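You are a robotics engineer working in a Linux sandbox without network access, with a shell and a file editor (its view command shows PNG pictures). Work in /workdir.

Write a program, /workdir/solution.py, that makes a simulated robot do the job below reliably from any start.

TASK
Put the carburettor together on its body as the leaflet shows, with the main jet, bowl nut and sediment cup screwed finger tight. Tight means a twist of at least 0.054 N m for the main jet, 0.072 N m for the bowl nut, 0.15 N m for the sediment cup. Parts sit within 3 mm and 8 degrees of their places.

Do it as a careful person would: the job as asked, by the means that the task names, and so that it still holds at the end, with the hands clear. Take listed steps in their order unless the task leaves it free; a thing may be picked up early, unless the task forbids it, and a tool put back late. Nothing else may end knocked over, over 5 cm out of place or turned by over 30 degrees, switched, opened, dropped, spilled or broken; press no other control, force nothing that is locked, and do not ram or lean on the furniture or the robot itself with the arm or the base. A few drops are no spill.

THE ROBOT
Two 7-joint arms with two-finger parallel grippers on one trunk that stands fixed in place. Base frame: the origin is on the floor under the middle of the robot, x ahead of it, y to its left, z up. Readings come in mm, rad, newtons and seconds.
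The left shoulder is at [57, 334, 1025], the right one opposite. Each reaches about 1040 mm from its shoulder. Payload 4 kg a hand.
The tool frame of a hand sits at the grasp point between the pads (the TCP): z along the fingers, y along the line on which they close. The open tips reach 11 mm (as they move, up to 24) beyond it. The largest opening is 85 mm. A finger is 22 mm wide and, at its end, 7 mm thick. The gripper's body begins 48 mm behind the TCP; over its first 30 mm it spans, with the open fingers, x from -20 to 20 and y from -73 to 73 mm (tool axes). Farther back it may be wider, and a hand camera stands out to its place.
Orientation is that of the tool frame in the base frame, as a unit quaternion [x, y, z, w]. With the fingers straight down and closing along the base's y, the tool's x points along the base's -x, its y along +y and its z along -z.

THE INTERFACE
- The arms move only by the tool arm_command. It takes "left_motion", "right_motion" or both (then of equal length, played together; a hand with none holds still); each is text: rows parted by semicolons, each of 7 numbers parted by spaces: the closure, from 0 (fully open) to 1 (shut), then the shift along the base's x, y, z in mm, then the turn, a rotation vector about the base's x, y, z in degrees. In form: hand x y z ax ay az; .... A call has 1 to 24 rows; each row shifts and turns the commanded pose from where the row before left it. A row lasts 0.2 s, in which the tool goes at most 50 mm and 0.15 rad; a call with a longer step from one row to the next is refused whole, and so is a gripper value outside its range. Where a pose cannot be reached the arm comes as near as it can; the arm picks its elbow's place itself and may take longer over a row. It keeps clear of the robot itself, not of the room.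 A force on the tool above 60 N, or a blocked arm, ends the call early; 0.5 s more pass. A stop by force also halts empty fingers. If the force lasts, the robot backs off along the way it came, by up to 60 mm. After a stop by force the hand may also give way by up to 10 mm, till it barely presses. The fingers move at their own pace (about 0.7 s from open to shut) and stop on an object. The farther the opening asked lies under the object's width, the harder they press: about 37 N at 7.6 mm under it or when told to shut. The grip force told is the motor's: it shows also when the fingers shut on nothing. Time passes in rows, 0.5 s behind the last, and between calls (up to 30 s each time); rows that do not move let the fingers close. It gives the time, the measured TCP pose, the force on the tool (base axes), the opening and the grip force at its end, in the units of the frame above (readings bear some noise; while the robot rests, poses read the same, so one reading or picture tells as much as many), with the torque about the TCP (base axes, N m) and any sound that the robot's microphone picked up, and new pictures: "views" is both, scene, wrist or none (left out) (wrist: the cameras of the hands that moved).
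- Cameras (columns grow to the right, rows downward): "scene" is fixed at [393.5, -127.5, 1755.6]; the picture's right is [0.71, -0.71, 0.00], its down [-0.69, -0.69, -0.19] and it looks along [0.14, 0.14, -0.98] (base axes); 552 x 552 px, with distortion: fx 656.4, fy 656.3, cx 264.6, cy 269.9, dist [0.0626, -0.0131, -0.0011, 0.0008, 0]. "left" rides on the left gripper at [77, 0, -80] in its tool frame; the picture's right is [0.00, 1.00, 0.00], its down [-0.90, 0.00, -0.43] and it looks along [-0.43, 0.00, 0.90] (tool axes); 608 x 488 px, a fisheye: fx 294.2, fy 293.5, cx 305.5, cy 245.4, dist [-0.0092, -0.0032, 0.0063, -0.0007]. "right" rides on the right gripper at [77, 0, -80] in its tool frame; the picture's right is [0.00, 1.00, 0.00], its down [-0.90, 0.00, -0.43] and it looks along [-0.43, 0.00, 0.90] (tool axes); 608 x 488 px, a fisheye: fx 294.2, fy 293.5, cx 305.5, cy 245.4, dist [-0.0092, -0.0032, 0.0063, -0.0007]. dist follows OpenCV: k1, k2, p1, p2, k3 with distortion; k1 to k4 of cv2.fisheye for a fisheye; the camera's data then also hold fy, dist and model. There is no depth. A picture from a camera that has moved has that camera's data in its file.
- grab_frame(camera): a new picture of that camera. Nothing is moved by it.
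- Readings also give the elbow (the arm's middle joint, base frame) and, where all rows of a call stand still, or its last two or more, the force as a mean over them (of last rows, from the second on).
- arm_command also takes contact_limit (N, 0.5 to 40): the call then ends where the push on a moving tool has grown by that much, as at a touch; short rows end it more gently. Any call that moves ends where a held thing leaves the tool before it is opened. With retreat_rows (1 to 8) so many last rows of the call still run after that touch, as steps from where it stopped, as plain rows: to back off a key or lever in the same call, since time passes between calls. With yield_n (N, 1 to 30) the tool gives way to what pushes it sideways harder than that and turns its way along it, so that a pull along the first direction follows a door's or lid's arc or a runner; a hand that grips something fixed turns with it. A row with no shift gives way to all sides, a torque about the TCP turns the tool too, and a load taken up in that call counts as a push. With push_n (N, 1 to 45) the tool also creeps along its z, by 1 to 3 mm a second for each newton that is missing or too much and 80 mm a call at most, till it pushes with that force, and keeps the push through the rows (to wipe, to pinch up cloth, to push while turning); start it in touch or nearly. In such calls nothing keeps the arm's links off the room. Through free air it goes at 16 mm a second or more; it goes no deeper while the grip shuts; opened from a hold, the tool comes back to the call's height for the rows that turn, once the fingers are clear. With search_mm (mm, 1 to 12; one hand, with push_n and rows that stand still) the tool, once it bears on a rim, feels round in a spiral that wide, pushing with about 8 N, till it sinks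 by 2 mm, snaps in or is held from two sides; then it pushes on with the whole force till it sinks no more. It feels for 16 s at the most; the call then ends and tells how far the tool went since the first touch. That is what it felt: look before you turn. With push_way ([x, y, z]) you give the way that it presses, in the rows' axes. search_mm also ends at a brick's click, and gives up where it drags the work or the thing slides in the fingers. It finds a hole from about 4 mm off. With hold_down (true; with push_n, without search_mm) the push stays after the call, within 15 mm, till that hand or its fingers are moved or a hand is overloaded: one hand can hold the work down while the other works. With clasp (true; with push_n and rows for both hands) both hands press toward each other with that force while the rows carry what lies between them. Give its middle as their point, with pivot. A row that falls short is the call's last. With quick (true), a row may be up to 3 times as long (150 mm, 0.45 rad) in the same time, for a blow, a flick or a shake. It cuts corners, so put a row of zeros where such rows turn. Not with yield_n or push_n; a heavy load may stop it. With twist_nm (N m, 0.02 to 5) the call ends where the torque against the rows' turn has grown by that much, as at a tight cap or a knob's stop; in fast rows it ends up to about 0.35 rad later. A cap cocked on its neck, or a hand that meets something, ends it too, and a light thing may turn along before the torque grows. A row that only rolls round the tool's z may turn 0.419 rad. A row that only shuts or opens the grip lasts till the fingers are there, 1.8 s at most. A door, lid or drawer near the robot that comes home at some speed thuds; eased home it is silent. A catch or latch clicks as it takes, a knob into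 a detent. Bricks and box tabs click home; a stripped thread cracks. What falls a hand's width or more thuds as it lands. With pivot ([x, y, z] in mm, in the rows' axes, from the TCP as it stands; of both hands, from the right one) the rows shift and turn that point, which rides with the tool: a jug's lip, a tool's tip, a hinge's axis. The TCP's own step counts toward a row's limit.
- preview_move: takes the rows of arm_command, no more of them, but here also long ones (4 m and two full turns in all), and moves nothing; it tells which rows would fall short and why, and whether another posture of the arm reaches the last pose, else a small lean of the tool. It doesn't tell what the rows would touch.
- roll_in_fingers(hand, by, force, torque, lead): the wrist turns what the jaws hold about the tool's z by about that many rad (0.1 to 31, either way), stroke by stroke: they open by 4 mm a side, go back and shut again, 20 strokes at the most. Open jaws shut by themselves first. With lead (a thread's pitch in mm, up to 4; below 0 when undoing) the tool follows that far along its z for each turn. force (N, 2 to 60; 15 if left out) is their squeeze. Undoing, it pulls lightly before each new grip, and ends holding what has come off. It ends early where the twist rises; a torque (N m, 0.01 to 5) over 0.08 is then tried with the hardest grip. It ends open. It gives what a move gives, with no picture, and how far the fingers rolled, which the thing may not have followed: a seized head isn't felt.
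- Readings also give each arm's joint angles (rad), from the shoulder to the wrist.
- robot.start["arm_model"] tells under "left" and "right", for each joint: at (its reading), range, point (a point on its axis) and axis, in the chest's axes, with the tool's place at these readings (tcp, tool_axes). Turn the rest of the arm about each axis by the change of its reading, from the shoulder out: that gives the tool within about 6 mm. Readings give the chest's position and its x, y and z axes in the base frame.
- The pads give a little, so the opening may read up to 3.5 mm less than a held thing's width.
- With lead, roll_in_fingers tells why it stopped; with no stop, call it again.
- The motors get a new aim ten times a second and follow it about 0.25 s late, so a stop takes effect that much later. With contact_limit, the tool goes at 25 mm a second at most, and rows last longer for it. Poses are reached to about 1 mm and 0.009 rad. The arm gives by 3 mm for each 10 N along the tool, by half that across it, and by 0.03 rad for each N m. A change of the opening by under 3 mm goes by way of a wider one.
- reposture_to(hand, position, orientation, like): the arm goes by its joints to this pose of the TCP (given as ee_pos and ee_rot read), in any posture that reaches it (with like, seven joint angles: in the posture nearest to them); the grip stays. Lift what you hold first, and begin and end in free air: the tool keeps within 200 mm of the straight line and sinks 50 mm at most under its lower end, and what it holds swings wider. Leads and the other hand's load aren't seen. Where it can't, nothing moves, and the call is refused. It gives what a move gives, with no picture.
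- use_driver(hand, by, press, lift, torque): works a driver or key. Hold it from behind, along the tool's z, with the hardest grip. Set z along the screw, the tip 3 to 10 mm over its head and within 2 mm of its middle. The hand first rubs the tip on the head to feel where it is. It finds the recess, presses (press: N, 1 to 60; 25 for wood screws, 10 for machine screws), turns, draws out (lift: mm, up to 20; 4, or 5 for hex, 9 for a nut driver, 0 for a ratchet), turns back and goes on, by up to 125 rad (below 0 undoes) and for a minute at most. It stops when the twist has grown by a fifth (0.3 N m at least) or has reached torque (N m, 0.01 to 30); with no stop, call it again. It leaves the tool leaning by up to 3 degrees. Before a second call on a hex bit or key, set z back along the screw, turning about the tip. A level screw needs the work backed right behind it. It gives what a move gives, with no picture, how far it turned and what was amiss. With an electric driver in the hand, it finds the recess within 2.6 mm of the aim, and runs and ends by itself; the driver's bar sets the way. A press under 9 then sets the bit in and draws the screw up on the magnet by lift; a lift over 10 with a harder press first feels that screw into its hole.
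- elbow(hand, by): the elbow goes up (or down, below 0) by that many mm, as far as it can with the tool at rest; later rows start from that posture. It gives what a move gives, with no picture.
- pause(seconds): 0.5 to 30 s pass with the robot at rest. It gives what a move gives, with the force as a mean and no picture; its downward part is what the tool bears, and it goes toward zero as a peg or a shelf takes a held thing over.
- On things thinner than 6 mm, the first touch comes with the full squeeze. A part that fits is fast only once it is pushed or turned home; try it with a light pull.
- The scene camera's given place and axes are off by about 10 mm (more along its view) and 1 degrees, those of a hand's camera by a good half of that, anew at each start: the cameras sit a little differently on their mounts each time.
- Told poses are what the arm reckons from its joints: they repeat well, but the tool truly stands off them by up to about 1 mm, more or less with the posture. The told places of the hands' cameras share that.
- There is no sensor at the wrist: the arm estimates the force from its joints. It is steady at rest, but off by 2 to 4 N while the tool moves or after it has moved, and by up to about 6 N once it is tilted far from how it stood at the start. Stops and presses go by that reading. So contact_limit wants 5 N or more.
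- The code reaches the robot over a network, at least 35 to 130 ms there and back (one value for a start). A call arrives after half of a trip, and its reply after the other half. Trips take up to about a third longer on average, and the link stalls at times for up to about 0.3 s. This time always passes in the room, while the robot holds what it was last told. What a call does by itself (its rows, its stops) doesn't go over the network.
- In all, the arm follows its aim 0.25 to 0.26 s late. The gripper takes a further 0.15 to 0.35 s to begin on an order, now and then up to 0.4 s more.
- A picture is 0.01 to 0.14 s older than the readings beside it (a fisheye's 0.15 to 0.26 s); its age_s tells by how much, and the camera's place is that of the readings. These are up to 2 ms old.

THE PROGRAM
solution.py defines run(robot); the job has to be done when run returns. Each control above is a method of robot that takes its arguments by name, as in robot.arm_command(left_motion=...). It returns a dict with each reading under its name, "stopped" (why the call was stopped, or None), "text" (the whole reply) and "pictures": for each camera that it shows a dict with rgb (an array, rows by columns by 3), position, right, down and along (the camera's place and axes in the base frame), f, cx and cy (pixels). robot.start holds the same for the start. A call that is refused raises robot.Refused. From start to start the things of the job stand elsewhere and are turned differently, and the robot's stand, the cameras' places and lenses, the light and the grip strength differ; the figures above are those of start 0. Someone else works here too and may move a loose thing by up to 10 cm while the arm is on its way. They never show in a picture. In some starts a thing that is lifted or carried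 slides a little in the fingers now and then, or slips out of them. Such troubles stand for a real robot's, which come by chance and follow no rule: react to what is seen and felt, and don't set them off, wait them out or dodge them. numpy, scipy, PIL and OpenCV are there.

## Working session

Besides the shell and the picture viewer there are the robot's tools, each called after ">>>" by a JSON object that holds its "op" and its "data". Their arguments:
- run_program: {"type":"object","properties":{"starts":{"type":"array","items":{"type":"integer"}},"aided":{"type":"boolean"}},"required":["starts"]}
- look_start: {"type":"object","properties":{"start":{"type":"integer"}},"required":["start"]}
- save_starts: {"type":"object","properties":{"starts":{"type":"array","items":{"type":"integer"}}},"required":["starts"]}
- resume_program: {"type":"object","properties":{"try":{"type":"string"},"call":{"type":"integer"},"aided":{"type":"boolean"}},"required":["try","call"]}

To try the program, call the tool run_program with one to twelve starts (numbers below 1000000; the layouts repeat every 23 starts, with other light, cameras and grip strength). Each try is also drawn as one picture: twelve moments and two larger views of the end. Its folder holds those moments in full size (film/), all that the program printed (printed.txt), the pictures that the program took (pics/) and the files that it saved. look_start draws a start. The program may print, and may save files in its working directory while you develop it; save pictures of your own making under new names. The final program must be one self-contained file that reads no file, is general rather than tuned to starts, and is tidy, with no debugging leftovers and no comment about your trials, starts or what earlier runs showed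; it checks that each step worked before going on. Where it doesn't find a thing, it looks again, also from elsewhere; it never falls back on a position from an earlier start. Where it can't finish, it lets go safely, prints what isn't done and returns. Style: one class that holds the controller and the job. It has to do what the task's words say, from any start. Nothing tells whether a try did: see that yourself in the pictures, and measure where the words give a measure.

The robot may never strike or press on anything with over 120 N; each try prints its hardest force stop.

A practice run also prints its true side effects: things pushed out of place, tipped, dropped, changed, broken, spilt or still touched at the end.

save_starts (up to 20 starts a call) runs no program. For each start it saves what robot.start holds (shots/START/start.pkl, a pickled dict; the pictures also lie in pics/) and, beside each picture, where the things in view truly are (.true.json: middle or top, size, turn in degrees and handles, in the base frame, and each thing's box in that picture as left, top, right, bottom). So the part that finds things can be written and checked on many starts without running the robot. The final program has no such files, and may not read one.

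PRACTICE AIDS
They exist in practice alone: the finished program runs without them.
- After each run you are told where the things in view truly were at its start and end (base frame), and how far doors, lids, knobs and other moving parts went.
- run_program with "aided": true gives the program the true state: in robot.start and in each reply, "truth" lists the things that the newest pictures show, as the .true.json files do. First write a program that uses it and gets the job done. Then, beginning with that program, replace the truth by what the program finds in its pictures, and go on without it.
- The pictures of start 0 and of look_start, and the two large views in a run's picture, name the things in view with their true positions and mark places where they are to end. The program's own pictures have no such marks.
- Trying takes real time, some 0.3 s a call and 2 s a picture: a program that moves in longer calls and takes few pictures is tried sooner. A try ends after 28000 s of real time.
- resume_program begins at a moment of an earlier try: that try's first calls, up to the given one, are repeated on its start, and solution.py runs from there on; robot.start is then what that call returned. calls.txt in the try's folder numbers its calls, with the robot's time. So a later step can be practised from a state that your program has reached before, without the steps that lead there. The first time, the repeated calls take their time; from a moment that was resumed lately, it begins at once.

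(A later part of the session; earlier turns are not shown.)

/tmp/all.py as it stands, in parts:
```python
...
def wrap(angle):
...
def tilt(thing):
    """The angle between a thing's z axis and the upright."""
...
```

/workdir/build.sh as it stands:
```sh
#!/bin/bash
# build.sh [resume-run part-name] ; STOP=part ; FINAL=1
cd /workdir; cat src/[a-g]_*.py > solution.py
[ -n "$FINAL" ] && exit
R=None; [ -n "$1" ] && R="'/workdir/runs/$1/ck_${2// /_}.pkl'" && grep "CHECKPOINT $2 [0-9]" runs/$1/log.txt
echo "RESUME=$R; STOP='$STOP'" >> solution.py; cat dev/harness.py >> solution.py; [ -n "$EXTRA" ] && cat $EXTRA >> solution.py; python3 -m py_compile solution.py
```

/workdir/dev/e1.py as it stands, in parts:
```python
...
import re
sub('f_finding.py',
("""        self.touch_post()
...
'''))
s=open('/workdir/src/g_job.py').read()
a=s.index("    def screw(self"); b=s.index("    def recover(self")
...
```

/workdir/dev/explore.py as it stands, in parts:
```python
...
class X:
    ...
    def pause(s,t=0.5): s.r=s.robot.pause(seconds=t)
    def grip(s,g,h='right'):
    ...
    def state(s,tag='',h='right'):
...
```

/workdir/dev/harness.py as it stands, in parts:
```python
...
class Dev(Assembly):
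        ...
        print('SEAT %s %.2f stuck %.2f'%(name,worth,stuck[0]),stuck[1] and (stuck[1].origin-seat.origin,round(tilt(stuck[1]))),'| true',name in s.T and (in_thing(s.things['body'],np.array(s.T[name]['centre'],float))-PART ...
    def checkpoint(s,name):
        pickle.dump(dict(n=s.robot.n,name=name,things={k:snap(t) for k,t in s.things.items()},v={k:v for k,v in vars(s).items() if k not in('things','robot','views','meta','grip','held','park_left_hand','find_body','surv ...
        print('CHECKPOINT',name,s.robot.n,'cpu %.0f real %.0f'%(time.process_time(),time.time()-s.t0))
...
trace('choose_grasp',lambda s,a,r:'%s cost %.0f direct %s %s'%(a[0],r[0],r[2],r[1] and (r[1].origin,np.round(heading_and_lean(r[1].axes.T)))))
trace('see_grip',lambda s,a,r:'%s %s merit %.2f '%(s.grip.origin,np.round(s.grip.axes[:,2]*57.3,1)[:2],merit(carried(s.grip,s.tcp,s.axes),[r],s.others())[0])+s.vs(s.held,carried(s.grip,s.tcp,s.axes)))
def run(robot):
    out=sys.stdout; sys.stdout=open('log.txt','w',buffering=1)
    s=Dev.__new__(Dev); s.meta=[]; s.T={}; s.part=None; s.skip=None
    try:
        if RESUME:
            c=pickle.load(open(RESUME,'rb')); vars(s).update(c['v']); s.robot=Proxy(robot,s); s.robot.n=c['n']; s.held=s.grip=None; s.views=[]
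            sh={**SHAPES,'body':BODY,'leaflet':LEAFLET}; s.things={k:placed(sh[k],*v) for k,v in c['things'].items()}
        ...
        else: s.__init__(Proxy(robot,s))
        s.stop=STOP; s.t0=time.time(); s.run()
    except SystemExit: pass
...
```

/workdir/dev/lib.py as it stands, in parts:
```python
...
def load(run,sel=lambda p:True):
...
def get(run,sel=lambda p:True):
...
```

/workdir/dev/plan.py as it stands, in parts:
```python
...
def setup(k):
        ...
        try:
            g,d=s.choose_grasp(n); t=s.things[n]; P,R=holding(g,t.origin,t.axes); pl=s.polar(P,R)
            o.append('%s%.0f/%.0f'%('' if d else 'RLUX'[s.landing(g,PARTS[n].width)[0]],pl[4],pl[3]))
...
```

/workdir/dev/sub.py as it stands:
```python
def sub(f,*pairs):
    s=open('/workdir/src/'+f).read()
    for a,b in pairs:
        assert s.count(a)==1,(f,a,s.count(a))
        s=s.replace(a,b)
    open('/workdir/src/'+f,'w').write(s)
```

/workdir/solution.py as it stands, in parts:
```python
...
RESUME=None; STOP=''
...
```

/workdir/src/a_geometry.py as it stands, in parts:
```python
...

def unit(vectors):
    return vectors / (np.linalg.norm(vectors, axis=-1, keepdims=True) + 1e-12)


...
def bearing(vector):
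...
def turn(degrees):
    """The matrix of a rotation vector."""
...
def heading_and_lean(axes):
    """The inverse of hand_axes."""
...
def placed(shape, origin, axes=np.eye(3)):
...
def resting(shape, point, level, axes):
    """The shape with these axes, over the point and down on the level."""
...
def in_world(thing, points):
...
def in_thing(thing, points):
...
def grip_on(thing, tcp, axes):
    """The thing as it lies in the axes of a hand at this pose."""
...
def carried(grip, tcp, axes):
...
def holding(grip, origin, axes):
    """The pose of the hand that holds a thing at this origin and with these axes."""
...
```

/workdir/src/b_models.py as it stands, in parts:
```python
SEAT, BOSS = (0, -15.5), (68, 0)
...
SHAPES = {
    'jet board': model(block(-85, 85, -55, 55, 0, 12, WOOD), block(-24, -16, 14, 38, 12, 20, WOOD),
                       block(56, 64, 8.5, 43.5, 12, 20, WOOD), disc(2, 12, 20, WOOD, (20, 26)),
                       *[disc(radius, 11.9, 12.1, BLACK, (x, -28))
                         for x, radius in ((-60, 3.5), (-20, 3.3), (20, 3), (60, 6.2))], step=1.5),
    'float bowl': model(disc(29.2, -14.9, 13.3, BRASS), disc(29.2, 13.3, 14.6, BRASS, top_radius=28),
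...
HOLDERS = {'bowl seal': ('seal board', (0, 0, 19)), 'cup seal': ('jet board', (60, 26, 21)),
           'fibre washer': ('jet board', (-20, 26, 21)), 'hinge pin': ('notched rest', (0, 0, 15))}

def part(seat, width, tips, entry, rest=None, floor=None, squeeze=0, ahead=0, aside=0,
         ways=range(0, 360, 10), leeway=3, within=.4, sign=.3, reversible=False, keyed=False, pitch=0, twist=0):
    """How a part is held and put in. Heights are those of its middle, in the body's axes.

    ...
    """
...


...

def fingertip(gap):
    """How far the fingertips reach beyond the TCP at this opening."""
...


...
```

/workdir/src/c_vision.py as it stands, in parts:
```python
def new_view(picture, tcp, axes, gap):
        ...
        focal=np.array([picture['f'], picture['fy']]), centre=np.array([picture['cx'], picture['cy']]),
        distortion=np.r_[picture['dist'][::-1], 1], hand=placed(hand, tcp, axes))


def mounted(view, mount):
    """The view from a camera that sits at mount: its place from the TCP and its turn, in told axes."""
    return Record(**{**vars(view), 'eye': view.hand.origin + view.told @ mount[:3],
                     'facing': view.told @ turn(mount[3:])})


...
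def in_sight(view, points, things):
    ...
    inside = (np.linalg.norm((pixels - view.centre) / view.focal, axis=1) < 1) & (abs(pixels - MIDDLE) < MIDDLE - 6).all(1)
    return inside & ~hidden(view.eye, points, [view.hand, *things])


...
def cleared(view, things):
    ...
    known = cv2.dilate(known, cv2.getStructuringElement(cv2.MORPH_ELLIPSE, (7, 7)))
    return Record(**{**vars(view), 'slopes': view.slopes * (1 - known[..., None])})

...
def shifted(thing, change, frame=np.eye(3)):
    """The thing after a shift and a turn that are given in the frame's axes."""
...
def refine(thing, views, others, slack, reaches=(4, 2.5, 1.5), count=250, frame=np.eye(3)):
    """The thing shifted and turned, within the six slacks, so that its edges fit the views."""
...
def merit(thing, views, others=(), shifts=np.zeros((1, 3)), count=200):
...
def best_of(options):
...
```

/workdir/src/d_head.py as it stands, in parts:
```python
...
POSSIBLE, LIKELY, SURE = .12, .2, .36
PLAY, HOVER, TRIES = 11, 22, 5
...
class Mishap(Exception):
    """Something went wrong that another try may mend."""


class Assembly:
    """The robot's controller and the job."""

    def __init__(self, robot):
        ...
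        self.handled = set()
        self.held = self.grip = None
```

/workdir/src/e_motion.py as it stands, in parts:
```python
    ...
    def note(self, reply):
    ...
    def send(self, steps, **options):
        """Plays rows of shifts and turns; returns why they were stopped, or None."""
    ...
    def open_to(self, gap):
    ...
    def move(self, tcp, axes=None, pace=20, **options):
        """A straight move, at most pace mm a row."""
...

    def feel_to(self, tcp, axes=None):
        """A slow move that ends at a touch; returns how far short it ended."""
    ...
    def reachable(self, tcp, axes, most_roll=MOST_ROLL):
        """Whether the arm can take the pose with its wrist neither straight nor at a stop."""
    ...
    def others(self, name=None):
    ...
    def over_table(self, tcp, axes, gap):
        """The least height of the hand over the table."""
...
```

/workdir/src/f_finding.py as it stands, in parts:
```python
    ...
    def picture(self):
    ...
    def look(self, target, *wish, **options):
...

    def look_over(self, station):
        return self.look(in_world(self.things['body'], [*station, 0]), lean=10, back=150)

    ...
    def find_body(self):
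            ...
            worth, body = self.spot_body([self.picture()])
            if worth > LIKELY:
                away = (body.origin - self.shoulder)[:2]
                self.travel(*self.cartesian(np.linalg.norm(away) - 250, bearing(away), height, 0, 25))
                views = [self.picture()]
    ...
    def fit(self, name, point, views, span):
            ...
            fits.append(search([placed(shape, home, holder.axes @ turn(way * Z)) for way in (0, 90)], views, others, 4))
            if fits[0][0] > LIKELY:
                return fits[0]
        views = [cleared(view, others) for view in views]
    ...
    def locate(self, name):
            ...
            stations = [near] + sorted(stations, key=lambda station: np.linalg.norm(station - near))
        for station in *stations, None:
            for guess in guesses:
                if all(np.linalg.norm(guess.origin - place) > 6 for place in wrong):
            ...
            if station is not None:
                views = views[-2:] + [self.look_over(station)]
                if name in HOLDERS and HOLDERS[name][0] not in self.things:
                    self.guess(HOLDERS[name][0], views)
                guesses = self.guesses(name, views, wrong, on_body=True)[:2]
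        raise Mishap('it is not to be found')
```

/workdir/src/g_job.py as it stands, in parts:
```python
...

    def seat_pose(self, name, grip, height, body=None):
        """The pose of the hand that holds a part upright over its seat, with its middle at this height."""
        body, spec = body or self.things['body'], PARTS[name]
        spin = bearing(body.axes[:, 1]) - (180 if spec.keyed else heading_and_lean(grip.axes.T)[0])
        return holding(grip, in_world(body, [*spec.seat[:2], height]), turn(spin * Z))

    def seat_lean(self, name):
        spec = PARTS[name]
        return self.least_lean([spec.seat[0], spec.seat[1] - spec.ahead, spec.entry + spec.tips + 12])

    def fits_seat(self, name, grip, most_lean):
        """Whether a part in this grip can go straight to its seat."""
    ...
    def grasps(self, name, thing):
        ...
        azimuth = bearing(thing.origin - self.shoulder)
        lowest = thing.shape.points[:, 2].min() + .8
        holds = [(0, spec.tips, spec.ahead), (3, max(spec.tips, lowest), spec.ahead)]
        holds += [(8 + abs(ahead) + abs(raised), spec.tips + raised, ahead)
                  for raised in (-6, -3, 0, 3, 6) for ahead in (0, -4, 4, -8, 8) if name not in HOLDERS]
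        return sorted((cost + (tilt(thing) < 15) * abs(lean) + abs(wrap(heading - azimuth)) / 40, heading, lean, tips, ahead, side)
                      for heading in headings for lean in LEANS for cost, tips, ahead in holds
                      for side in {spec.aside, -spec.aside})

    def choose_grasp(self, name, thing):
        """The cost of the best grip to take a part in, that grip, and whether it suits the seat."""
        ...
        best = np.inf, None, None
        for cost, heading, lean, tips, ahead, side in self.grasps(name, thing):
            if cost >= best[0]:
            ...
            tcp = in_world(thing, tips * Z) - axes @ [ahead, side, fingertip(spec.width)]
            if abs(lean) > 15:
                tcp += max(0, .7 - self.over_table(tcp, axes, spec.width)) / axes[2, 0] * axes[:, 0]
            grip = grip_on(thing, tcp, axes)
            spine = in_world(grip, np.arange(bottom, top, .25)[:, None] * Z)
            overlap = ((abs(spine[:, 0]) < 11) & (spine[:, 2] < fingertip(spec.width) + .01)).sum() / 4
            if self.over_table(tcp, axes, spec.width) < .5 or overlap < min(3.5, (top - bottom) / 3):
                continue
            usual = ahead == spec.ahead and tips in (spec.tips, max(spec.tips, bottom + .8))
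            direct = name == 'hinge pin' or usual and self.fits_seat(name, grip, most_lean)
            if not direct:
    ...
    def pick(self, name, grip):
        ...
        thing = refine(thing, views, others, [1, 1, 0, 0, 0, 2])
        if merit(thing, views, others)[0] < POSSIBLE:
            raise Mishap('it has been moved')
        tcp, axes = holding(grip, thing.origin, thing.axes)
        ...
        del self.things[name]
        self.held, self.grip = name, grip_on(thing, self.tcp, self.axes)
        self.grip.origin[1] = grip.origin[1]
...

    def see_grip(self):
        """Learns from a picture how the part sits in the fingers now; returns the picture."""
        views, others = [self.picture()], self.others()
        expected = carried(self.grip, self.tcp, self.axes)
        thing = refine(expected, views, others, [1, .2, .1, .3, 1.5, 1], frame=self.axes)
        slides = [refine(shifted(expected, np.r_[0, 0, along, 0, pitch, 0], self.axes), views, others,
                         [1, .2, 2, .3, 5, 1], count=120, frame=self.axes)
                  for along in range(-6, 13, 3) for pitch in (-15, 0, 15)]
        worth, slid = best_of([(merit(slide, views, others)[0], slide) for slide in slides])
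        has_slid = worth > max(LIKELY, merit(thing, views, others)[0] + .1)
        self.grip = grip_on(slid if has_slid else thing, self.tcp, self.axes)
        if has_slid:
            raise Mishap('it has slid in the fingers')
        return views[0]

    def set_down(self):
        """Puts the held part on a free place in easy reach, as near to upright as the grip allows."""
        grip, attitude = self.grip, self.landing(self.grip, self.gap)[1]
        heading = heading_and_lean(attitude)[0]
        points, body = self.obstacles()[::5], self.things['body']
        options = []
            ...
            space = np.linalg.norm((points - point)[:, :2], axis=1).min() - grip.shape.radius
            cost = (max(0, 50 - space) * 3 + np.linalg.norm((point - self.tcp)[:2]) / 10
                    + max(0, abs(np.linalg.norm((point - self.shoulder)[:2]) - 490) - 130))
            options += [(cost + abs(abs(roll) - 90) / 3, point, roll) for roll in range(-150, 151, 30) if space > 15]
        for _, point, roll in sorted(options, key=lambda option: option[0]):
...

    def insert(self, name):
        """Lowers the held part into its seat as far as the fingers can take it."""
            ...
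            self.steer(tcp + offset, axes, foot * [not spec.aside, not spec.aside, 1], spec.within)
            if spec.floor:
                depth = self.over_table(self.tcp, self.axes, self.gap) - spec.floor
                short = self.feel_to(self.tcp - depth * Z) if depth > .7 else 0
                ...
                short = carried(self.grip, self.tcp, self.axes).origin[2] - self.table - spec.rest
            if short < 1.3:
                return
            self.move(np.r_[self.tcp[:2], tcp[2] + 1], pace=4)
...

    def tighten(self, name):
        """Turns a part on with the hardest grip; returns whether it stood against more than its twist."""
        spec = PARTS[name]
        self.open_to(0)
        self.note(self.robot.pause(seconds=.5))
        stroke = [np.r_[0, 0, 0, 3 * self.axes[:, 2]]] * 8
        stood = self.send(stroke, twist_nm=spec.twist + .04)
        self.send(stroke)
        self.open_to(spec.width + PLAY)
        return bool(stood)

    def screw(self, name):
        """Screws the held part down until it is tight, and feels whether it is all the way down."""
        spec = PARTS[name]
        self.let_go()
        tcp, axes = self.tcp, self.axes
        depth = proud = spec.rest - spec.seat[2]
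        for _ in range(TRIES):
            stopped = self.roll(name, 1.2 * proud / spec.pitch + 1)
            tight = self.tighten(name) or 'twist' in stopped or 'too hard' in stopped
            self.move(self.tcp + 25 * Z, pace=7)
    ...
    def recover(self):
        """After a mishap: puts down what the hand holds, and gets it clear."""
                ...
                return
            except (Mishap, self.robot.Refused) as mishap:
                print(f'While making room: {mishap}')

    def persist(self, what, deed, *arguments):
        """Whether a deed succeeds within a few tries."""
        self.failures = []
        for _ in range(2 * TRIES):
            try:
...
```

```bash
cd /workdir/dev && cat > e2.py <<'EOF'
from sub import sub
sub('a_geometry.py',
('''def unit(vectors):''','''def changed(record, **fields):
    return Record(**{**vars(record), **fields})


def unit(vectors):'''))
sub('c_vision.py',
("hand=placed(hand, tcp, axes))","hand=placed(hand, tcp, axes), covers=[])"),
('''    return Record(**{**vars(view), 'eye': view.hand.origin + view.told @ mount[:3],
                     'facing': view.told @ turn(mount[3:])})
''','''    return changed(view, eye=view.hand.origin + view.told @ mount[:3], facing=view.told @ turn(mount[3:]))


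def from_hand(view, things):
    """The view in the axes of the hand that took it, with the things that then stood around."""
    hand, *covers = (grip_on(thing, view.hand.origin, view.hand.axes) for thing in (view.hand, *things))
    return changed(view, eye=in_thing(view.hand, view.eye), facing=view.hand.axes.T @ view.facing,
                   hand=hand, covers=covers)
'''),
("[view.hand, *things])","[view.hand, *view.covers, *things])"),
("Record(**{**vars(view), 'slopes': view.slopes * (1 - known[..., None])})","changed(view, slopes=view.slopes * (1 - known[..., None]))"))
s=open('/workdir/src/b_models.py').read()
a=s.index("def part("); b=s.index("def fingertip")
s=s[:a]+'''def part(seat, sign, width, tips, entry, rest=None, floor=None, give=2.5, squeeze=0, ahead=0, aside=0,
         ways=range(0, 360, 10), leeway=3, within=.4, reversible=False, keyed=False, pitch=0, twist=0):
    """How a part is held and put in. Heights are those of its middle, in the body's axes.

    seat: where it ends. sign: the merit from which a close look is believed to show it.
    width, squeeze: its width in the grip and the opening asked. ways: headings to take it from.
    tips: the fingertips' height on it. ahead, aside: its place between the pads.
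    entry: just clear of what it goes into. rest: where it comes to bear.
    floor: for a part that is let fall, the lowest that the fingertips may go instead.
    give: how far short of that it may stop. within: how exactly it is brought over its seat.
    leeway: how much more than it must the hand may lean as it puts the part in.
    reversible: it is the same from both ends. keyed: its x axis must end toward the body's front.
    pitch, twist: of its thread, and when it is tight.
    """
    return Record(**locals())


FLATS = range(30, 360, 60)
# The parts in the leaflet's order.
PARTS = {
    'emulsion tube': part((0, 0, 64), .2, 5.9, tips=2, entry=90, floor=82, within=.25, reversible=True),
    'main jet': part((0, 0, 89), .19, 12, tips=-4.5, entry=94, rest=92, give=1.3, ways=FLATS, pitch=.8, twist=.054),
    'float needle': part((*SEAT, 64), .16, 5.5, tips=4.5, entry=78.2, floor=83.7, give=1.3, ahead=4, within=.2),
    'float': part((0, 0, 74), .26, 46, tips=-4, entry=98, rest=74, squeeze=38, leeway=10, keyed=True,
                  ways=[way + off for way in (0, 180) for off in range(-44, 45, 11)]),
    'hinge pin': part((0, -19.7, 79), .15, 26, tips=-4, entry=84.5, rest=79, give=2, ahead=5, ways=(0, 180),
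                      keyed=True),
    'bowl seal': part((0, 0, 61), .33, 4.5, tips=-3.2, entry=86, floor=83, aside=26.95, leeway=20),
    'float bowl': part((0, 0, 77), .24, 58.5, tips=-5, entry=98, rest=77, squeeze=50, leeway=10),
    'fibre washer': part((0, 0, 93), .3, 16, tips=-2.5, entry=104, rest=95.5, leeway=20),
    'bowl nut': part((0, 0, 100), .23, 14, tips=-3, entry=108.5, rest=104.5, give=2, ways=FLATS, reversible=True,
                     pitch=.8, twist=.072),
    'fuel strainer': part((*BOSS, 71), .22, 12, tips=2, entry=79, rest=71, leeway=8, reversible=True),
    'cup seal': part((*BOSS, 61), .35, 27, tips=-3, entry=69, floor=60.7, squeeze=23, leeway=20),
    'sediment cup': part((*BOSS, 78.8), .2, 25.8, tips=-6.5, entry=98.5, rest=82.5, give=1.3, pitch=1.25, twist=.15)}


'''+s[b:]
open('/workdir/src/b_models.py','w').write(s)
sub('d_head.py',
('''another try may mend."""
''','''another try may mend."""


class Lost(Exception):
    """A part is nowhere to be seen."""
'''),
("        self.held = self.grip = None\n","        self.held = self.grip = None\n        self.glimpses = []\n"))
sub('e_motion.py',
('''    def feel_to(self''','''    def spin(self, degrees, pace=3, **options):
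        """Turns the hand about its fingers' axis, at most pace degrees a row."""
        count = int(abs(degrees) / pace) + 1
        return self.send([np.r_[0, 0, 0, degrees / count * self.axes[:, 2]]] * count, **options)

    def feel_to(self'''))
sub('f_finding.py',
('''    def look_over(self, station):
        return self.look(in_world(self.things['body'], [*station, 0]), lean=10, back=150)''',
'''    def look_over(self, station, roll=0):
        return self.look(in_world(self.things['body'], [*station, 0]), roll, 10, 150)'''),
("            if fits[0][0] > LIKELY:\n","            if fits[0][0] > max(LIKELY, PARTS[name].sign):\n"),
("        if worth > LIKELY:\n            self.things[name] = thing\n        return views","        if worth > PARTS[name].sign:\n            self.things[name] = thing\n        return views"),
("        for station in *stations, None:\n","        for station, roll in *[(station, roll) for roll in (0, 120) for station in stations], (None, 0):\n"),
("[self.look_over(station)]\n                if name","[self.look_over(station, roll)]\n                if name"),
("raise Mishap('it is not to be found')","raise Lost('it is not to be found')"))
s=open('/workdir/src/g_job.py').read()
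def between(s,a,b,new):
    i=s.index(a); j=s.index(b,i); return s[:i]+new+s[j:]
s=between(s,"    def seat_pose","    def seat_lean",'''    def seat_pose(self, name, grip, height, body=None):
        """The pose of the hand that holds a part upright over its seat, with its middle at this height."""
        body, spec = body or self.things['body'], PARTS[name]
        heading, lean = heading_and_lean(grip.axes.T)
        axes = turn((bearing(body.axes[:, 1]) - (180 if spec.keyed else heading)) * Z)
        if name in HOLDERS:
            # A thin part may tilt a little if the arm needs that to reach.
            axes = turn(np.clip(self.seat_lean(name) - lean, 0, 6) * body.axes[:, 0]) @ axes
        return holding(grip, in_world(body, [*spec.seat[:2], height]), axes)

''')
s=between(s,"    def see_grip","    def set_down",'''    def see_grip(self):
        """Learns from one more picture how the part sits in the fingers; returns that picture."""
        view = self.picture()
        latest = [from_hand(view, self.others())]
        slack = [1, .2, .1, .3, 1.5, 1]
        if self.glimpses:
            near = refine(self.grip, latest, [], slack)
            worth, sign = merit(near, latest)[0], PARTS[self.held].sign
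            slides = [refine(shifted(self.grip, np.r_[0, 0, along, 0, pitch, 0]), latest, [], [1, .2, 2, .3, 5, 1],
                             count=120) for along in range(-6, 13, 3) for pitch in (-15, 0, 15)]
            best, slid = best_of([(merit(slide, latest)[0], slide) for slide in slides])
            crept = worth > sign and np.linalg.norm(near.origin - self.grip.origin) > 1.1
            if crept or best > max(sign, worth + .1):
                self.grip = slid
                raise Mishap('it has slid in the fingers')
        self.glimpses += latest
        self.grip = refine(self.grip, self.glimpses, [], slack)
        return view

''')
s=between(s,"    def tighten","    def screw",'''    def tighten(self, name):
        """Turns a part on with the hardest grip until the fingers slip; returns whether it stood against them."""
        spec = PARTS[name]
        for stroke in range(TRIES):
            self.spin(np.degrees(self.state['right_joint angles'][6]) - 40, pace=20)
            self.open_to(0)
            self.note(self.robot.pause(seconds=.5))
            gaps = [self.gap]
            stood = self.spin(23, twist_nm=spec.twist + .03)
            # The corners of a hexagon that stays put force the fingers apart.
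            while len(gaps) < 5 and self.gap < min(gaps) + .7:
                gaps.append(self.gap)
                self.spin(14)
            slipped = self.gap >= min(gaps) + .7
            self.open_to(spec.width + PLAY)
            if slipped or stood and stroke:
                return True
        return False

''')
open('/workdir/src/g_job.py','w').write(s)
sub('g_job.py',
("[0] < POSSIBLE:\n            raise Mishap('it has been moved')","[0] < .6 * spec.sign:\n            raise Mishap('it has been moved')"),
("self.held, self.grip = name, grip_on(thing, self.tcp, self.axes)","self.held, self.grip, self.glimpses = name, grip_on(thing, self.tcp, self.axes), []"),
('''            if abs(lean) > 15:
                tcp += max(0, .7 - self.over_table(tcp, axes, spec.width)) / axes[2, 0] * axes[:, 0]
''','''            lacking = .7 - self.over_table(tcp, axes, spec.width)
            if abs(lean) > 15 and lacking > 0:
                tcp += lacking / axes[2, 0] * axes[:, 0]
                cost += 100 * (name in HOLDERS)
'''),
("            cost = (max(0, 50 - space) * 3 + np.linalg.norm((point - self.tcp)[:2]) / 10\n","            cost = (max(0, 50 - space) * 3 + np.linalg.norm((point - self.tcp)[:2]) / 10\n                    + max(0, -90 - in_thing(body, point)[1]) / 3\n"),
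('''            if spec.floor:
                depth''','''            if name == 'cup seal':
                self.sway_down()
            if spec.floor:
                depth'''),
("            if short < 1.3:\n","            if short < spec.give:\n"),
('''    def insert(self''','''    def sway_down(self):
        """Works a lightly held ring over its boss, so that an edge that hangs on the top comes free."""
        start, forward = self.tcp, self.things['body'].axes[:, 1]
        for along, down in (0, 2.5), (-1.5, 2.5), (-1.5, 3.5), (1.5, 3.5), (1.5, 5), (0, 5):
            self.move(start + along * forward - down * Z)

    def insert(self'''),
("self.tighten(name) or 'twist' in stopped or 'too hard' in stopped","self.tighten(name) or 'twist' in stopped or 'too hard' in stopped"),
('''            except (Mishap, self.robot.Refused) as mishap:
                print(f'{what}: {mishap}')
                self.recover()
''','''            except (Mishap, self.robot.Refused) as mishap:
                print(f'{what}: {mishap}')
                self.recover()
            except Lost as loss:
                print(f'{what}: {loss}')
                break
'''))
h=open('harness.py').read()
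h=h.replace("merit(carried(s.grip,s.tcp,s.axes),[r],s.others())[0])","merit(s.grip,s.glimpses[-1:])[0])")
h=h.replace("    def checkpoint","""    def feel_to(s,*a,**k):
        r=Assembly.feel_to(s,*a,**k)
        if s.held and s.state['stopped'] and s.tcp[2]>s.table+70:
            z=carried(s.grip,s.tcp,s.axes).origin[2]-s.table; print('= bears',s.held,'%.1f'%z,'short %.1f'%(z-PARTS[s.held].rest if PARTS[s.held].rest else r))
        return r
    def checkpoint""").replace("'grip','held',","'grip','held','glimpses',")
open('harness.py','w').write(h)
EOF
python3 e2.py && cd .. && ./build.sh && python3 - <<'EOF'
import sys; sys.path.insert(0,'/workdir/dev')
from plan import *
s=setup(2); b=s.things['body']
n='cup seal'; t=resting(SHAPES[n],[570,-94],740,np.eye(3)); s.things[n]=t
c,g,d=s.choose_grasp(n,t); print(c,d,g.origin,heading_and_lean(g.axes.T),s.seat_lean(n)); P,R=s.seat_pose(n,g,70); print(heading_and_lean(R),s.reachable(P,R))
for n in 'fibre washer','bowl seal','hinge pin':
    t=resting(SHAPES[n],[470,-4],740,np.eye(3)); s.things[n]=t
    c,g,d=s.choose_grasp(n,t); print(n,c,d,g and (g.origin,heading_and_lean(g.axes.T)),s.seat_lean(n)); s.things.pop(n)
EOF
```

```text
3.120571374843003 True [ 0.    0.   23.62] (np.float64(20.0), np.float64(0.0)) 4
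(np.float64(44.99999999999999), np.float64(3.9999999999960125)) True
fibre washer 3.0379895541966007 True (array([ 0.  ,  0.  , 24.34]), (np.float64(40.00000000000001), np.float64(0.0))) 2
bowl seal inf None None 1
hinge pin 3.9620104458033993 True (array([ 5. ,  0. , 23.1]), (np.float64(0.0), np.float64(0.0))) 0
```

```bash
cd /workdir/dev && cat > e3.py <<'EOF'
from sub import sub
sub('g_job.py',
("""        lowest = thing.shape.points[:, 2].min() + .8
        holds = [(0, spec.tips, spec.ahead), (3, max(spec.tips, lowest), spec.ahead)]
        holds += [(8 + abs(ahead) + abs(raised), spec.tips + raised, ahead)
""","""        lowest = min(0, thing.shape.points[:, 2].min() + .8)
        holds = [(0, spec.tips, spec.ahead, True), (3, max(spec.tips, lowest), spec.ahead, True)]
        holds += [(8 + abs(ahead) + abs(raised), spec.tips + raised, ahead, False)
"""),
("""        return sorted((cost + (tilt(thing) < 15) * abs(lean) + abs(wrap(heading - azimuth)) / 40, heading, lean, tips, ahead, side)
                      for heading in headings for lean in LEANS for cost, tips, ahead in holds
                      for side in {spec.aside, -spec.aside})
""","""        return sorted((cost + (tilt(thing) < 15) * abs(lean) + abs(wrap(heading - azimuth)) / 40, heading, lean, side, *hold)
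                      for heading in headings for lean in LEANS for cost, *hold in holds
                      for side in {spec.aside, -spec.aside})
"""),
("for cost, heading, lean, tips, ahead, side in self.grasps","for cost, heading, lean, side, tips, ahead, usual in self.grasps"),
("            usual = ahead == spec.ahead and tips in (spec.tips, max(spec.tips, bottom + .8))\n",""),
("self.over_table(tcp, axes, spec.width) < .5 or","self.over_table(tcp, axes, spec.width) < .35 or"),
)
h=open('harness.py').read()
h=h.replace("        if RESUME:\n","        if RESUME and robot.start['time_s']>1:\n").replace("        s.stop=STOP; s.t0=time.time();","        s.stop=STOP; s.t0=time.time(); print('BEGIN',time.strftime('%H:%M:%S'));")
open('harness.py','w').write(h)
p=open('plan.py').read()
p=p.replace("g,d=s.choose_grasp(n); t=s.things[n];","t=s.things[n]; ends=[t]+[shifted(t,np.r_[0,0,0,180*X],t.axes)]*int(PARTS[n].reversible and tilt(t)>15); (c,g,d),t=min(((s.choose_grasp(n,e),e) for e in ends),key=lambda o:o[0][0])\n            if g is None: raise Mishap\n           ")
open('plan.py','w').write(p)
EOF
python3 e3.py && cd .. && ./build.sh && python3 - <<'EOF'
import sys; sys.path.insert(0,'/workdir/dev')
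from plan import *
s=setup(2); b=s.things['body']
for n in 'cup seal','fibre washer','bowl seal','hinge pin':
    t=resting(SHAPES[n],[470,-4],740,np.eye(3)); s.things[n]=t
    c,g,d=s.choose_grasp(n,t); print(n,c,d,g and (g.origin,heading_and_lean(g.axes.T)),s.seat_lean(n)); s.things.pop(n)
EOF
cd dev; (python3 plan.py 0 > /tmp/p0 2>&1 & python3 plan.py 1 > /tmp/p1 2>&1; wait); sort -n /tmp/p0 /tmp/p1
```

```text
cup seal 3.0379895541966007 True (array([ 0.  ,  0.  , 23.62]), (np.float64(40.00000000000001), np.float64(0.0))) 4
fibre washer 3.0379895541966007 True (array([ 0.  ,  0.  , 24.14]), (np.float64(40.00000000000001), np.float64(0.0))) 2
bowl seal 3.0379895541966007 True (array([ 0.  , 26.95, 24.11]), (np.float64(40.00000000000001), np.float64(0.0))) 1
hinge pin 3.9620104458033993 True (array([ 5. ,  0. , 23.1]), (np.float64(0.0), np.float64(0.0))) 0
 0       2/2      2/16     0/-39   R25/-26      0/15      0/-5       2/5      0/-5       2/4    L-0/14       0/3    R15/-3 6s
 1       0/5     0/-19      0/-1    R30/49       0/6     0/-42    R30/-3       0/8      0/21       4/3       0/5    R15/-5 29s
 2      2/-4      2/-7       0/1    R15/13      0/24     0/-31    R15/-2      0/-2    R10/56       6/5       0/5      6/-2 21s
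 3      0/-5     0/-51      0/-3    0/-151      0/43       0/6    R15/-3       0/2      0/16      0/-2      0/-1     R8/-2 7s
 4    R-15/3     0/-24       0/5     0/-84      0/57       0/2      0/-1      0/-1   R-20/15      0/-3       0/3       0/4 4s
 5      0/-3  R-15/159      0/-2      0/74      0/14     0/-74    R15/-3       0/8     0/-84       0/4      0/-4     R25/4 26s
 6    R0/156      0/30       0/2      0/-3     0/-61     0/-70       0/4     0/-60     -2/23       0/5     0/-35      0/-2 42s
 7      0/11      0/58      0/-4    R-20/5   10/-132     0/-65      0/-5       0/2     0/-17      0/-3      0/-4      0/-2 22s
 8       0/0     R0/11      0/-4      2/-9      0/68       0/4       0/5       0/5   R-10/-9    0/-124      0/-0      0/-2 6s
 9  R30/-121     0/-24   R-20/79       2/5     0/-27     0/-50       0/2     0/-15      0/28      0/-5      0/-6      0/-1 25s
10      0/-3     0/-17     R20/3      0/-2     0/-19     0/-37    R30/-2      0/-1      R8/8       0/2      0/-4     R6/-3 28s
11    L0/-66      0/40      0/49    R-15/3      0/10     0/-21       0/4     0/-12     0/114      0/49       0/1       0/5 20s
12      0/-3      0/29      0/14    0/-106      0/16       0/5     R20/2       0/7     0/-14       8/0       0/5      0/-4 4s
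13      2/52     0/-25      0/-4     0/-16      0/43      0/-3      0/-5      0/-1     0/-11      0/-5      0/-3       0/4 3s
14       0/2       0/1       0/1      0/-1       0/1     6/-25      0/-2     0/-11     0/-24      0/-3      0/-4    R15/-5 11s
15      0/-2     L0/76       0/2    0/-106     0/-72      0/57       0/4     2/-50      0/12     0/-21     2/-24       0/4 20s
16      0/-1     0/-72       0/2     -6/52     -2/33     0/-27      0/-0      0/-5     L15/8      0/-1      0/-2      0/-6 20s
17       0/0      0/12       0/3    R0/-85       0/4       0/2     4/-34       0/1     0/-11   R50/-99      0/-2     R40/5 37s
18       0/2       0/2      0/-2     0/113      0/13     0/-16       0/4     0/-15      0/-2      0/-0      0/-5       0/3 18s
19       0/5     0/-28     0/118     0/-25     0/-15       0/6       0/2     0/-46      FAIL       0/9     0/-19      0/-2 14s
20      0/-2       0/8   R-20/-0    2/-150      0/37     0/-46      0/-2       0/1     0/-28       0/1      0/-4      0/-1 22s
21     R-6/3       0/2   R-20/66      0/-4     0/-14     0/-68     0/-23      0/-2     0/-16    0/-150       0/0       0/5 22s
22       0/4      0/20       0/4      8/32      0/16     0/-54    R15/-2       0/1   R-6/150       0/3      0/-2       2/0 24s
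```

```bash
cd /workdir/dev && cat > t1.py <<'EOF'
from plan import *
for k,n in (19,'bowl nut'),(4,'emulsion tube'),(20,'float needle'),(6,'emulsion tube'),(22,'bowl nut'),(21,'emulsion tube'):
    s=setup(k); t=s.things[n]; b=s.things['body']
    for m in PARTS:
        if m==n: break
        s.things.pop(m,None)
    print(k,n,t.origin,'in body',in_thing(b,t.origin),'radius %.0f'%np.linalg.norm((t.origin-s.shoulder)[:2]),{m:round(float(np.linalg.norm((in_world(o,o.shape.points)-t.origin)[:,:2],axis=1).min()),1) for m,o in s.things.items() if m!=n and np.linalg.norm((in_world(o,o.shape.points)-t.origin)[:,:2],axis=1).min()<60})
EOF
python3 t1.py; python3 - <<'EOF'
import json
for k in 19,:
    for t in json.load(open(f'/workdir/shots/{k}/pics/000_scene.true.json'))['things']: print(t['name'],t['centre'],t['yaw'],t.get('tilt'),t.get('foot_top_z'))
EOF
```

```text
19 bowl nut [ 426.  -122.   745.5] in body [-32.5 -28.7   5.5] radius 421 {'body': 2.2, 'notched rest': 54.2}
4 emulsion tube [ 243.  -246.   749.8] in body [-258.5 -162.2    9.8] radius 201 {'jet board': 44.3}
20 float needle [ 236. -340.  750.] in body [-164.  -169.7   10. ] radius 176 {}
6 emulsion tube [ 460.  -152.   749.8] in body [-2.65 53.72  9.8 ] radius 438 {'body': 6.4, 'leaflet': 26.6}
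22 bowl nut [507.  280.  745.5] in body [-342.77  100.29    5.5 ] radius 756 {'leaflet': 34.6}
21 emulsion tube [ 294.  -342.   749.8] in body [-113.  -159.7    9.8] radius 234 {'float needle': 39.8}
emulsion tube [484.0, 151.0, 750.0] -166.0 0 [740.0, 760.0]
float needle [573.0, -5.0, 750.0] 30.0 0 [740.0, 760.0]
float [363.0, -197.0, 748.0] -80.0 0 [740.0, 756.0]
hinge pin [351.0, -114.0, 755.0] -68.0 15 [753.0, 756.0]
bowl seal [393.0, -374.0, 759.0] -86.0 0 [758.0, 760.0]
float bowl [510.0, -353.0, 755.0] 19.0 0 [740.0, 770.0]
fibre washer [461.0, 64.0, 761.0] -91.0 0 [760.0, 762.0]
fuel strainer [546.0, -62.0, 751.0] 108.0 0 [740.0, 762.0]
cup seal [460.0, -16.0, 761.0] -91.0 0 [760.0, 762.0]
main jet [385.0, 210.0, 754.0] 121.0 0 [740.0, 768.0]
bowl nut [426.0, -122.0, 745.0] 95.0 0 [740.0, 751.0]
sediment cup [418.0, -483.0, 756.0] -15.0 0 [740.0, 773.0]Traceback (most recent call last):
  File "<stdin>", line 3, in <module>
KeyError: 'yaw'
```

```bash
cd /workdir && (nohup sh -c 'for i in $(seq 12); do sleep 60; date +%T; uptime; ps -eo pcpu,comm --sort=-pcpu | head -5; done' > /tmp/load.txt 2>&1 &)
```

```text
(no output)
```

>>> {"op": "run_program", "data": {"starts": [0,9,15,16], "aided": true}}

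```text
start 0: the program ran to its end; ended at 1390 s after 647 calls; force stops 0; side effects: none; picture: runs/032_start0/film.png
truly, at the start (base frame, mm): emulsion tube middle [422.0, 52.0, 750.0], turned -122.0 degrees; float needle middle [626.0, 99.0, 750.0], turned 8.0 degrees; float middle [588.0, 326.0, 748.0], turned 97.0 degrees; hinge pin middle [555.0, -14.0, 755.0], turned -43.0 degrees; bowl seal middle [727.0, -135.0, 759.0], turned -6.0 degrees; float bowl middle [642.0, -67.0, 755.0], turned 49.0 degrees; fibre washer middle [470.0, 152.0, 761.0], turned -45.0 degrees; fuel strainer middle [609.0, 23.0, 746.0], turned -43.0 degrees; cup seal middle [527.0, 96.0, 761.0], turned -45.0 degrees; main jet middle [554.0, -69.0, 754.0], turned -46.0 degrees; bowl nut middle [537.0, 186.0, 745.0], turned 21.0 degrees; sediment cup middle [846.0, -128.0, 756.0], turned 52.0 degrees; jet board middle [466.0, 119.0, 750.0], turned -45.0 degrees; notched rest middle [555.0, -14.0, 747.0], turned -43.0 degrees; carburettor leaflet middle [826.0, 163.0, 873.0], turned -44.0 degrees
truly, at the end (base frame, mm): emulsion tube middle [679.0, 35.0, 804.0], turned -130.0 degrees; float middle [679.0, 36.0, 814.0], turned -44.0 degrees; bowl seal middle [679.0, 35.0, 801.0], turned 38.0 degrees; float bowl middle [679.0, 35.0, 817.0], turned 61.0 degrees; fibre washer middle [678.0, 35.0, 833.0], turned -52.0 degrees; fuel strainer middle [727.0, -12.0, 811.0], turned -78.0 degrees; cup seal middle [727.0, -12.0, 801.0], turned -47.0 degrees; main jet middle [679.0, 35.0, 829.0], turned -45.0 degrees; bowl nut middle [679.0, 35.0, 840.0], turned 170.0 degrees; sediment cup middle [727.0, -13.0, 819.0], turned -22.0 degrees; carburettor leaflet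 middle [826.0, 163.0, 873.0], turned -44.0 degrees; seal board middle [727.0, -135.0, 749.0], turned -6.0 degrees; notched rest middle [555.0, -14.0, 747.0], turned -43.0 degrees; jet board middle [466.0, 119.0, 750.0], turned -45.0 degrees

start 9: the program ran to its end; ended at 1315 s after 599 calls; force stops 0; side effects: none; picture: runs/032_start9/film.png
truly, at the start (base frame, mm): emulsion tube middle [522.0, -84.0, 749.0], turned -129.0 degrees; float needle middle [530.0, -324.0, 743.0], turned 6.0 degrees; float middle [416.0, -415.0, 748.0], turned -88.0 degrees; hinge pin middle [372.0, -285.0, 755.0], turned -108.0 degrees; bowl seal middle [541.0, -639.0, 759.0], turned -84.0 degrees; float bowl middle [571.0, -778.0, 755.0], turned -69.0 degrees; fibre washer middle [514.0, -156.0, 761.0], turned -84.0 degrees; fuel strainer middle [342.0, -407.0, 751.0], turned 60.0 degrees; cup seal middle [522.0, -236.0, 761.0], turned -84.0 degrees; main jet middle [423.0, -303.0, 754.0], turned -50.0 degrees; bowl nut middle [398.0, -488.0, 745.0], turned 153.0 degrees; sediment cup middle [427.0, -576.0, 756.0], turned -155.0 degrees; seal board middle [541.0, -639.0, 749.0], turned -84.0 degrees; jet board middle [490.0, -179.0, 750.0], turned -84.0 degrees; carburettor leaflet middle [677.0, -341.0, 873.0], turned -90.0 degrees; notched rest middle [372.0, -285.0, 747.0], turned -108.0 degrees
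truly, at the end (base frame, mm): float middle [506.0, -405.0, 814.0], turned -90.0 degrees; bowl seal middle [505.0, -405.0, 801.0], turned -11.0 degrees; float bowl middle [505.0, -404.0, 817.0], turned -30.0 degrees; fibre washer middle [505.0, -405.0, 833.0], turned -92.0 degrees; fuel strainer middle [505.0, -473.0, 811.0], turned 80.0 degrees; cup seal middle [505.0, -473.0, 801.0], turned -109.0 degrees; main jet middle [505.0, -405.0, 829.0], turned -30.0 degrees; bowl nut middle [505.0, -405.0, 840.0], turned -27.0 degrees; sediment cup middle [505.0, -473.0, 819.0], turned -138.0 degrees; carburettor leaflet middle [677.0, -341.0, 873.0], turned -90.0 degrees; seal board middle [541.0, -639.0, 749.0], turned -84.0 degrees; notched rest middle [372.0, -285.0, 747.0], turned -108.0 degrees; jet board middle [490.0, -179.0, 750.0], turned -84.0 degrees
truly, parts that move: door lever turns from 0 (shut) to 40 (open) degrees: -0 at the start, -0 to -0 on the way, -0 at the end

start 15: the program ran to its end; ended at 631 s after 305 calls; force stops 0; side effects: none; picture: runs/032_start15/film.png
truly, at the start (base frame, mm): emulsion tube middle [341.0, 5.0, 750.0], turned 178.0 degrees; float needle middle [403.0, -235.0, 750.0], turned 27.0 degrees; float middle [550.0, 188.0, 748.0], turned -171.0 degrees; hinge pin middle [320.0, -35.0, 755.0], turned -113.0 degrees; bowl seal middle [321.0, -228.0, 759.0], turned -105.0 degrees; float bowl middle [574.0, -438.0, 755.0], turned -168.0 degrees; fibre washer middle [461.0, 100.0, 761.0], turned -92.0 degrees; fuel strainer middle [385.0, -76.0, 751.0], turned 87.0 degrees; cup seal middle [458.0, 20.0, 761.0], turned -92.0 degrees; main jet middle [462.0, -18.0, 746.0], turned -147.0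 degrees; bowl nut middle [349.0, 167.0, 745.0], turned 102.0 degrees; sediment cup middle [346.0, -97.0, 756.0], turned -87.0 degrees; carburettor leaflet middle [621.0, -141.0, 873.0], turned -87.0 degrees; jet board middle [434.0, 81.0, 750.0], turned -92.0 degrees; seal board middle [321.0, -228.0, 749.0], turned -105.0 degrees; notched rest middle [319.0, -35.0, 747.0], turned -113.0 degrees
truly, at the end (base frame, mm): emulsion tube middle [455.0, -105.0, 804.0], turned -123.0 degrees; float needle middle [403.0, -235.0, 750.0], turned 27.0 degrees; float middle [550.0, 188.0, 748.0], turned -171.0 degrees; hinge pin middle [320.0, -35.0, 755.0], turned -113.0 degrees; bowl seal middle [321.0, -228.0, 759.0], turned -105.0 degrees; float bowl middle [576.0, -432.0, 755.0], turned -173.0 degrees; fibre washer middle [461.0, 100.0, 761.0], turned -92.0 degrees; fuel strainer middle [385.0, -76.0, 751.0], turned 87.0 degrees; cup seal middle [458.0, 20.0, 761.0], turned -92.0 degrees; main jet middle [461.0, -19.0, 746.0], turned -157.0 degrees; bowl nut middle [349.0, 167.0, 745.0], turned 102.0 degrees; sediment cup middle [346.0, -97.0, 756.0], turned -87.0 degrees; carburettor leaflet middle [621.0, -141.0, 873.0], turned -87.0 degrees; seal board middle [321.0, -228.0, 749.0], turned -105.0 degrees

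start 16: the program ran to its end; ended at 1759 s after 796 calls; force stops 0; side effects: none; picture: runs/032_start16/film.png
truly, at the start (base frame, mm): emulsion tube middle [340.0, -436.0, 750.0], turned -72.0 degrees; float needle middle [484.0, -218.0, 750.0], turned -63.0 degrees; float middle [302.0, -278.0, 748.0], turned 2.0 degrees; hinge pin middle [318.0, -377.0, 755.0], turned -67.0 degrees; bowl seal middle [343.0, -641.0, 759.0], turned -78.0 degrees; float bowl middle [298.0, -503.0, 755.0], turned 134.0 degrees; fibre washer middle [426.0, -235.0, 761.0], turned -90.0 degrees; fuel strainer middle [376.0, -138.0, 751.0], turned 50.0 degrees; cup seal middle [426.0, -315.0, 761.0], turned -90.0 degrees; main jet middle [499.0, -330.0, 754.0], turned 18.0 degrees; bowl nut middle [519.0, -548.0, 747.0], turned -97.0 degrees; sediment cup middle [517.0, -664.0, 756.0], turned -82.0 degrees; door lever middle [666.0, 212.0, 1021.0], turned to -0.0 degrees (shut 0.0, open 40.0); notched rest middle [318.0, -378.0, 747.0], turned -67.0 degrees; seal board middle [343.0, -641.0, 749.0], turned -78.0 degrees; carburettor leaflet middle [644.0, -470.0, 873.0], turned -90.0 degrees
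truly, at the end (base frame, mm): emulsion tube middle [455.0, -455.0, 804.0], turned -58.0 degrees; float middle [456.0, -455.0, 814.0], turned -90.0 degrees; hinge pin middle [435.0, -455.0, 819.0], turned -90.0 degrees; bowl seal middle [455.0, -455.0, 801.0], turned 29.0 degrees; float bowl middle [455.0, -454.0, 817.0], turned 165.0 degrees; fibre washer middle [455.0, -455.0, 833.0], turned -93.0 degrees; fuel strainer middle [456.0, -523.0, 811.0], turned -26.0 degrees; cup seal middle [455.0, -523.0, 801.0], turned -90.0 degrees; main jet middle [455.0, -455.0, 829.0], turned -31.0 degrees; bowl nut middle [455.0, -455.0, 840.0], turned 140.0 degrees; sediment cup middle [455.0, -523.0, 819.0], turned -45.0 degrees; carburettor leaflet middle [644.0, -470.0, 873.0], turned -90.0 degrees; seal board middle [343.0, -641.0, 749.0], turned -78.0 degrees; notched rest middle [318.0, -378.0, 747.0], turned -67.0 degrees; jet board middle [400.0, -255.0, 750.0], turned -90.0 degrees
truly, parts that move: door lever turns from 0 (shut) to 40 (open) degrees: -0 at the start, -0 to -0 on the way, -0 at the end
```

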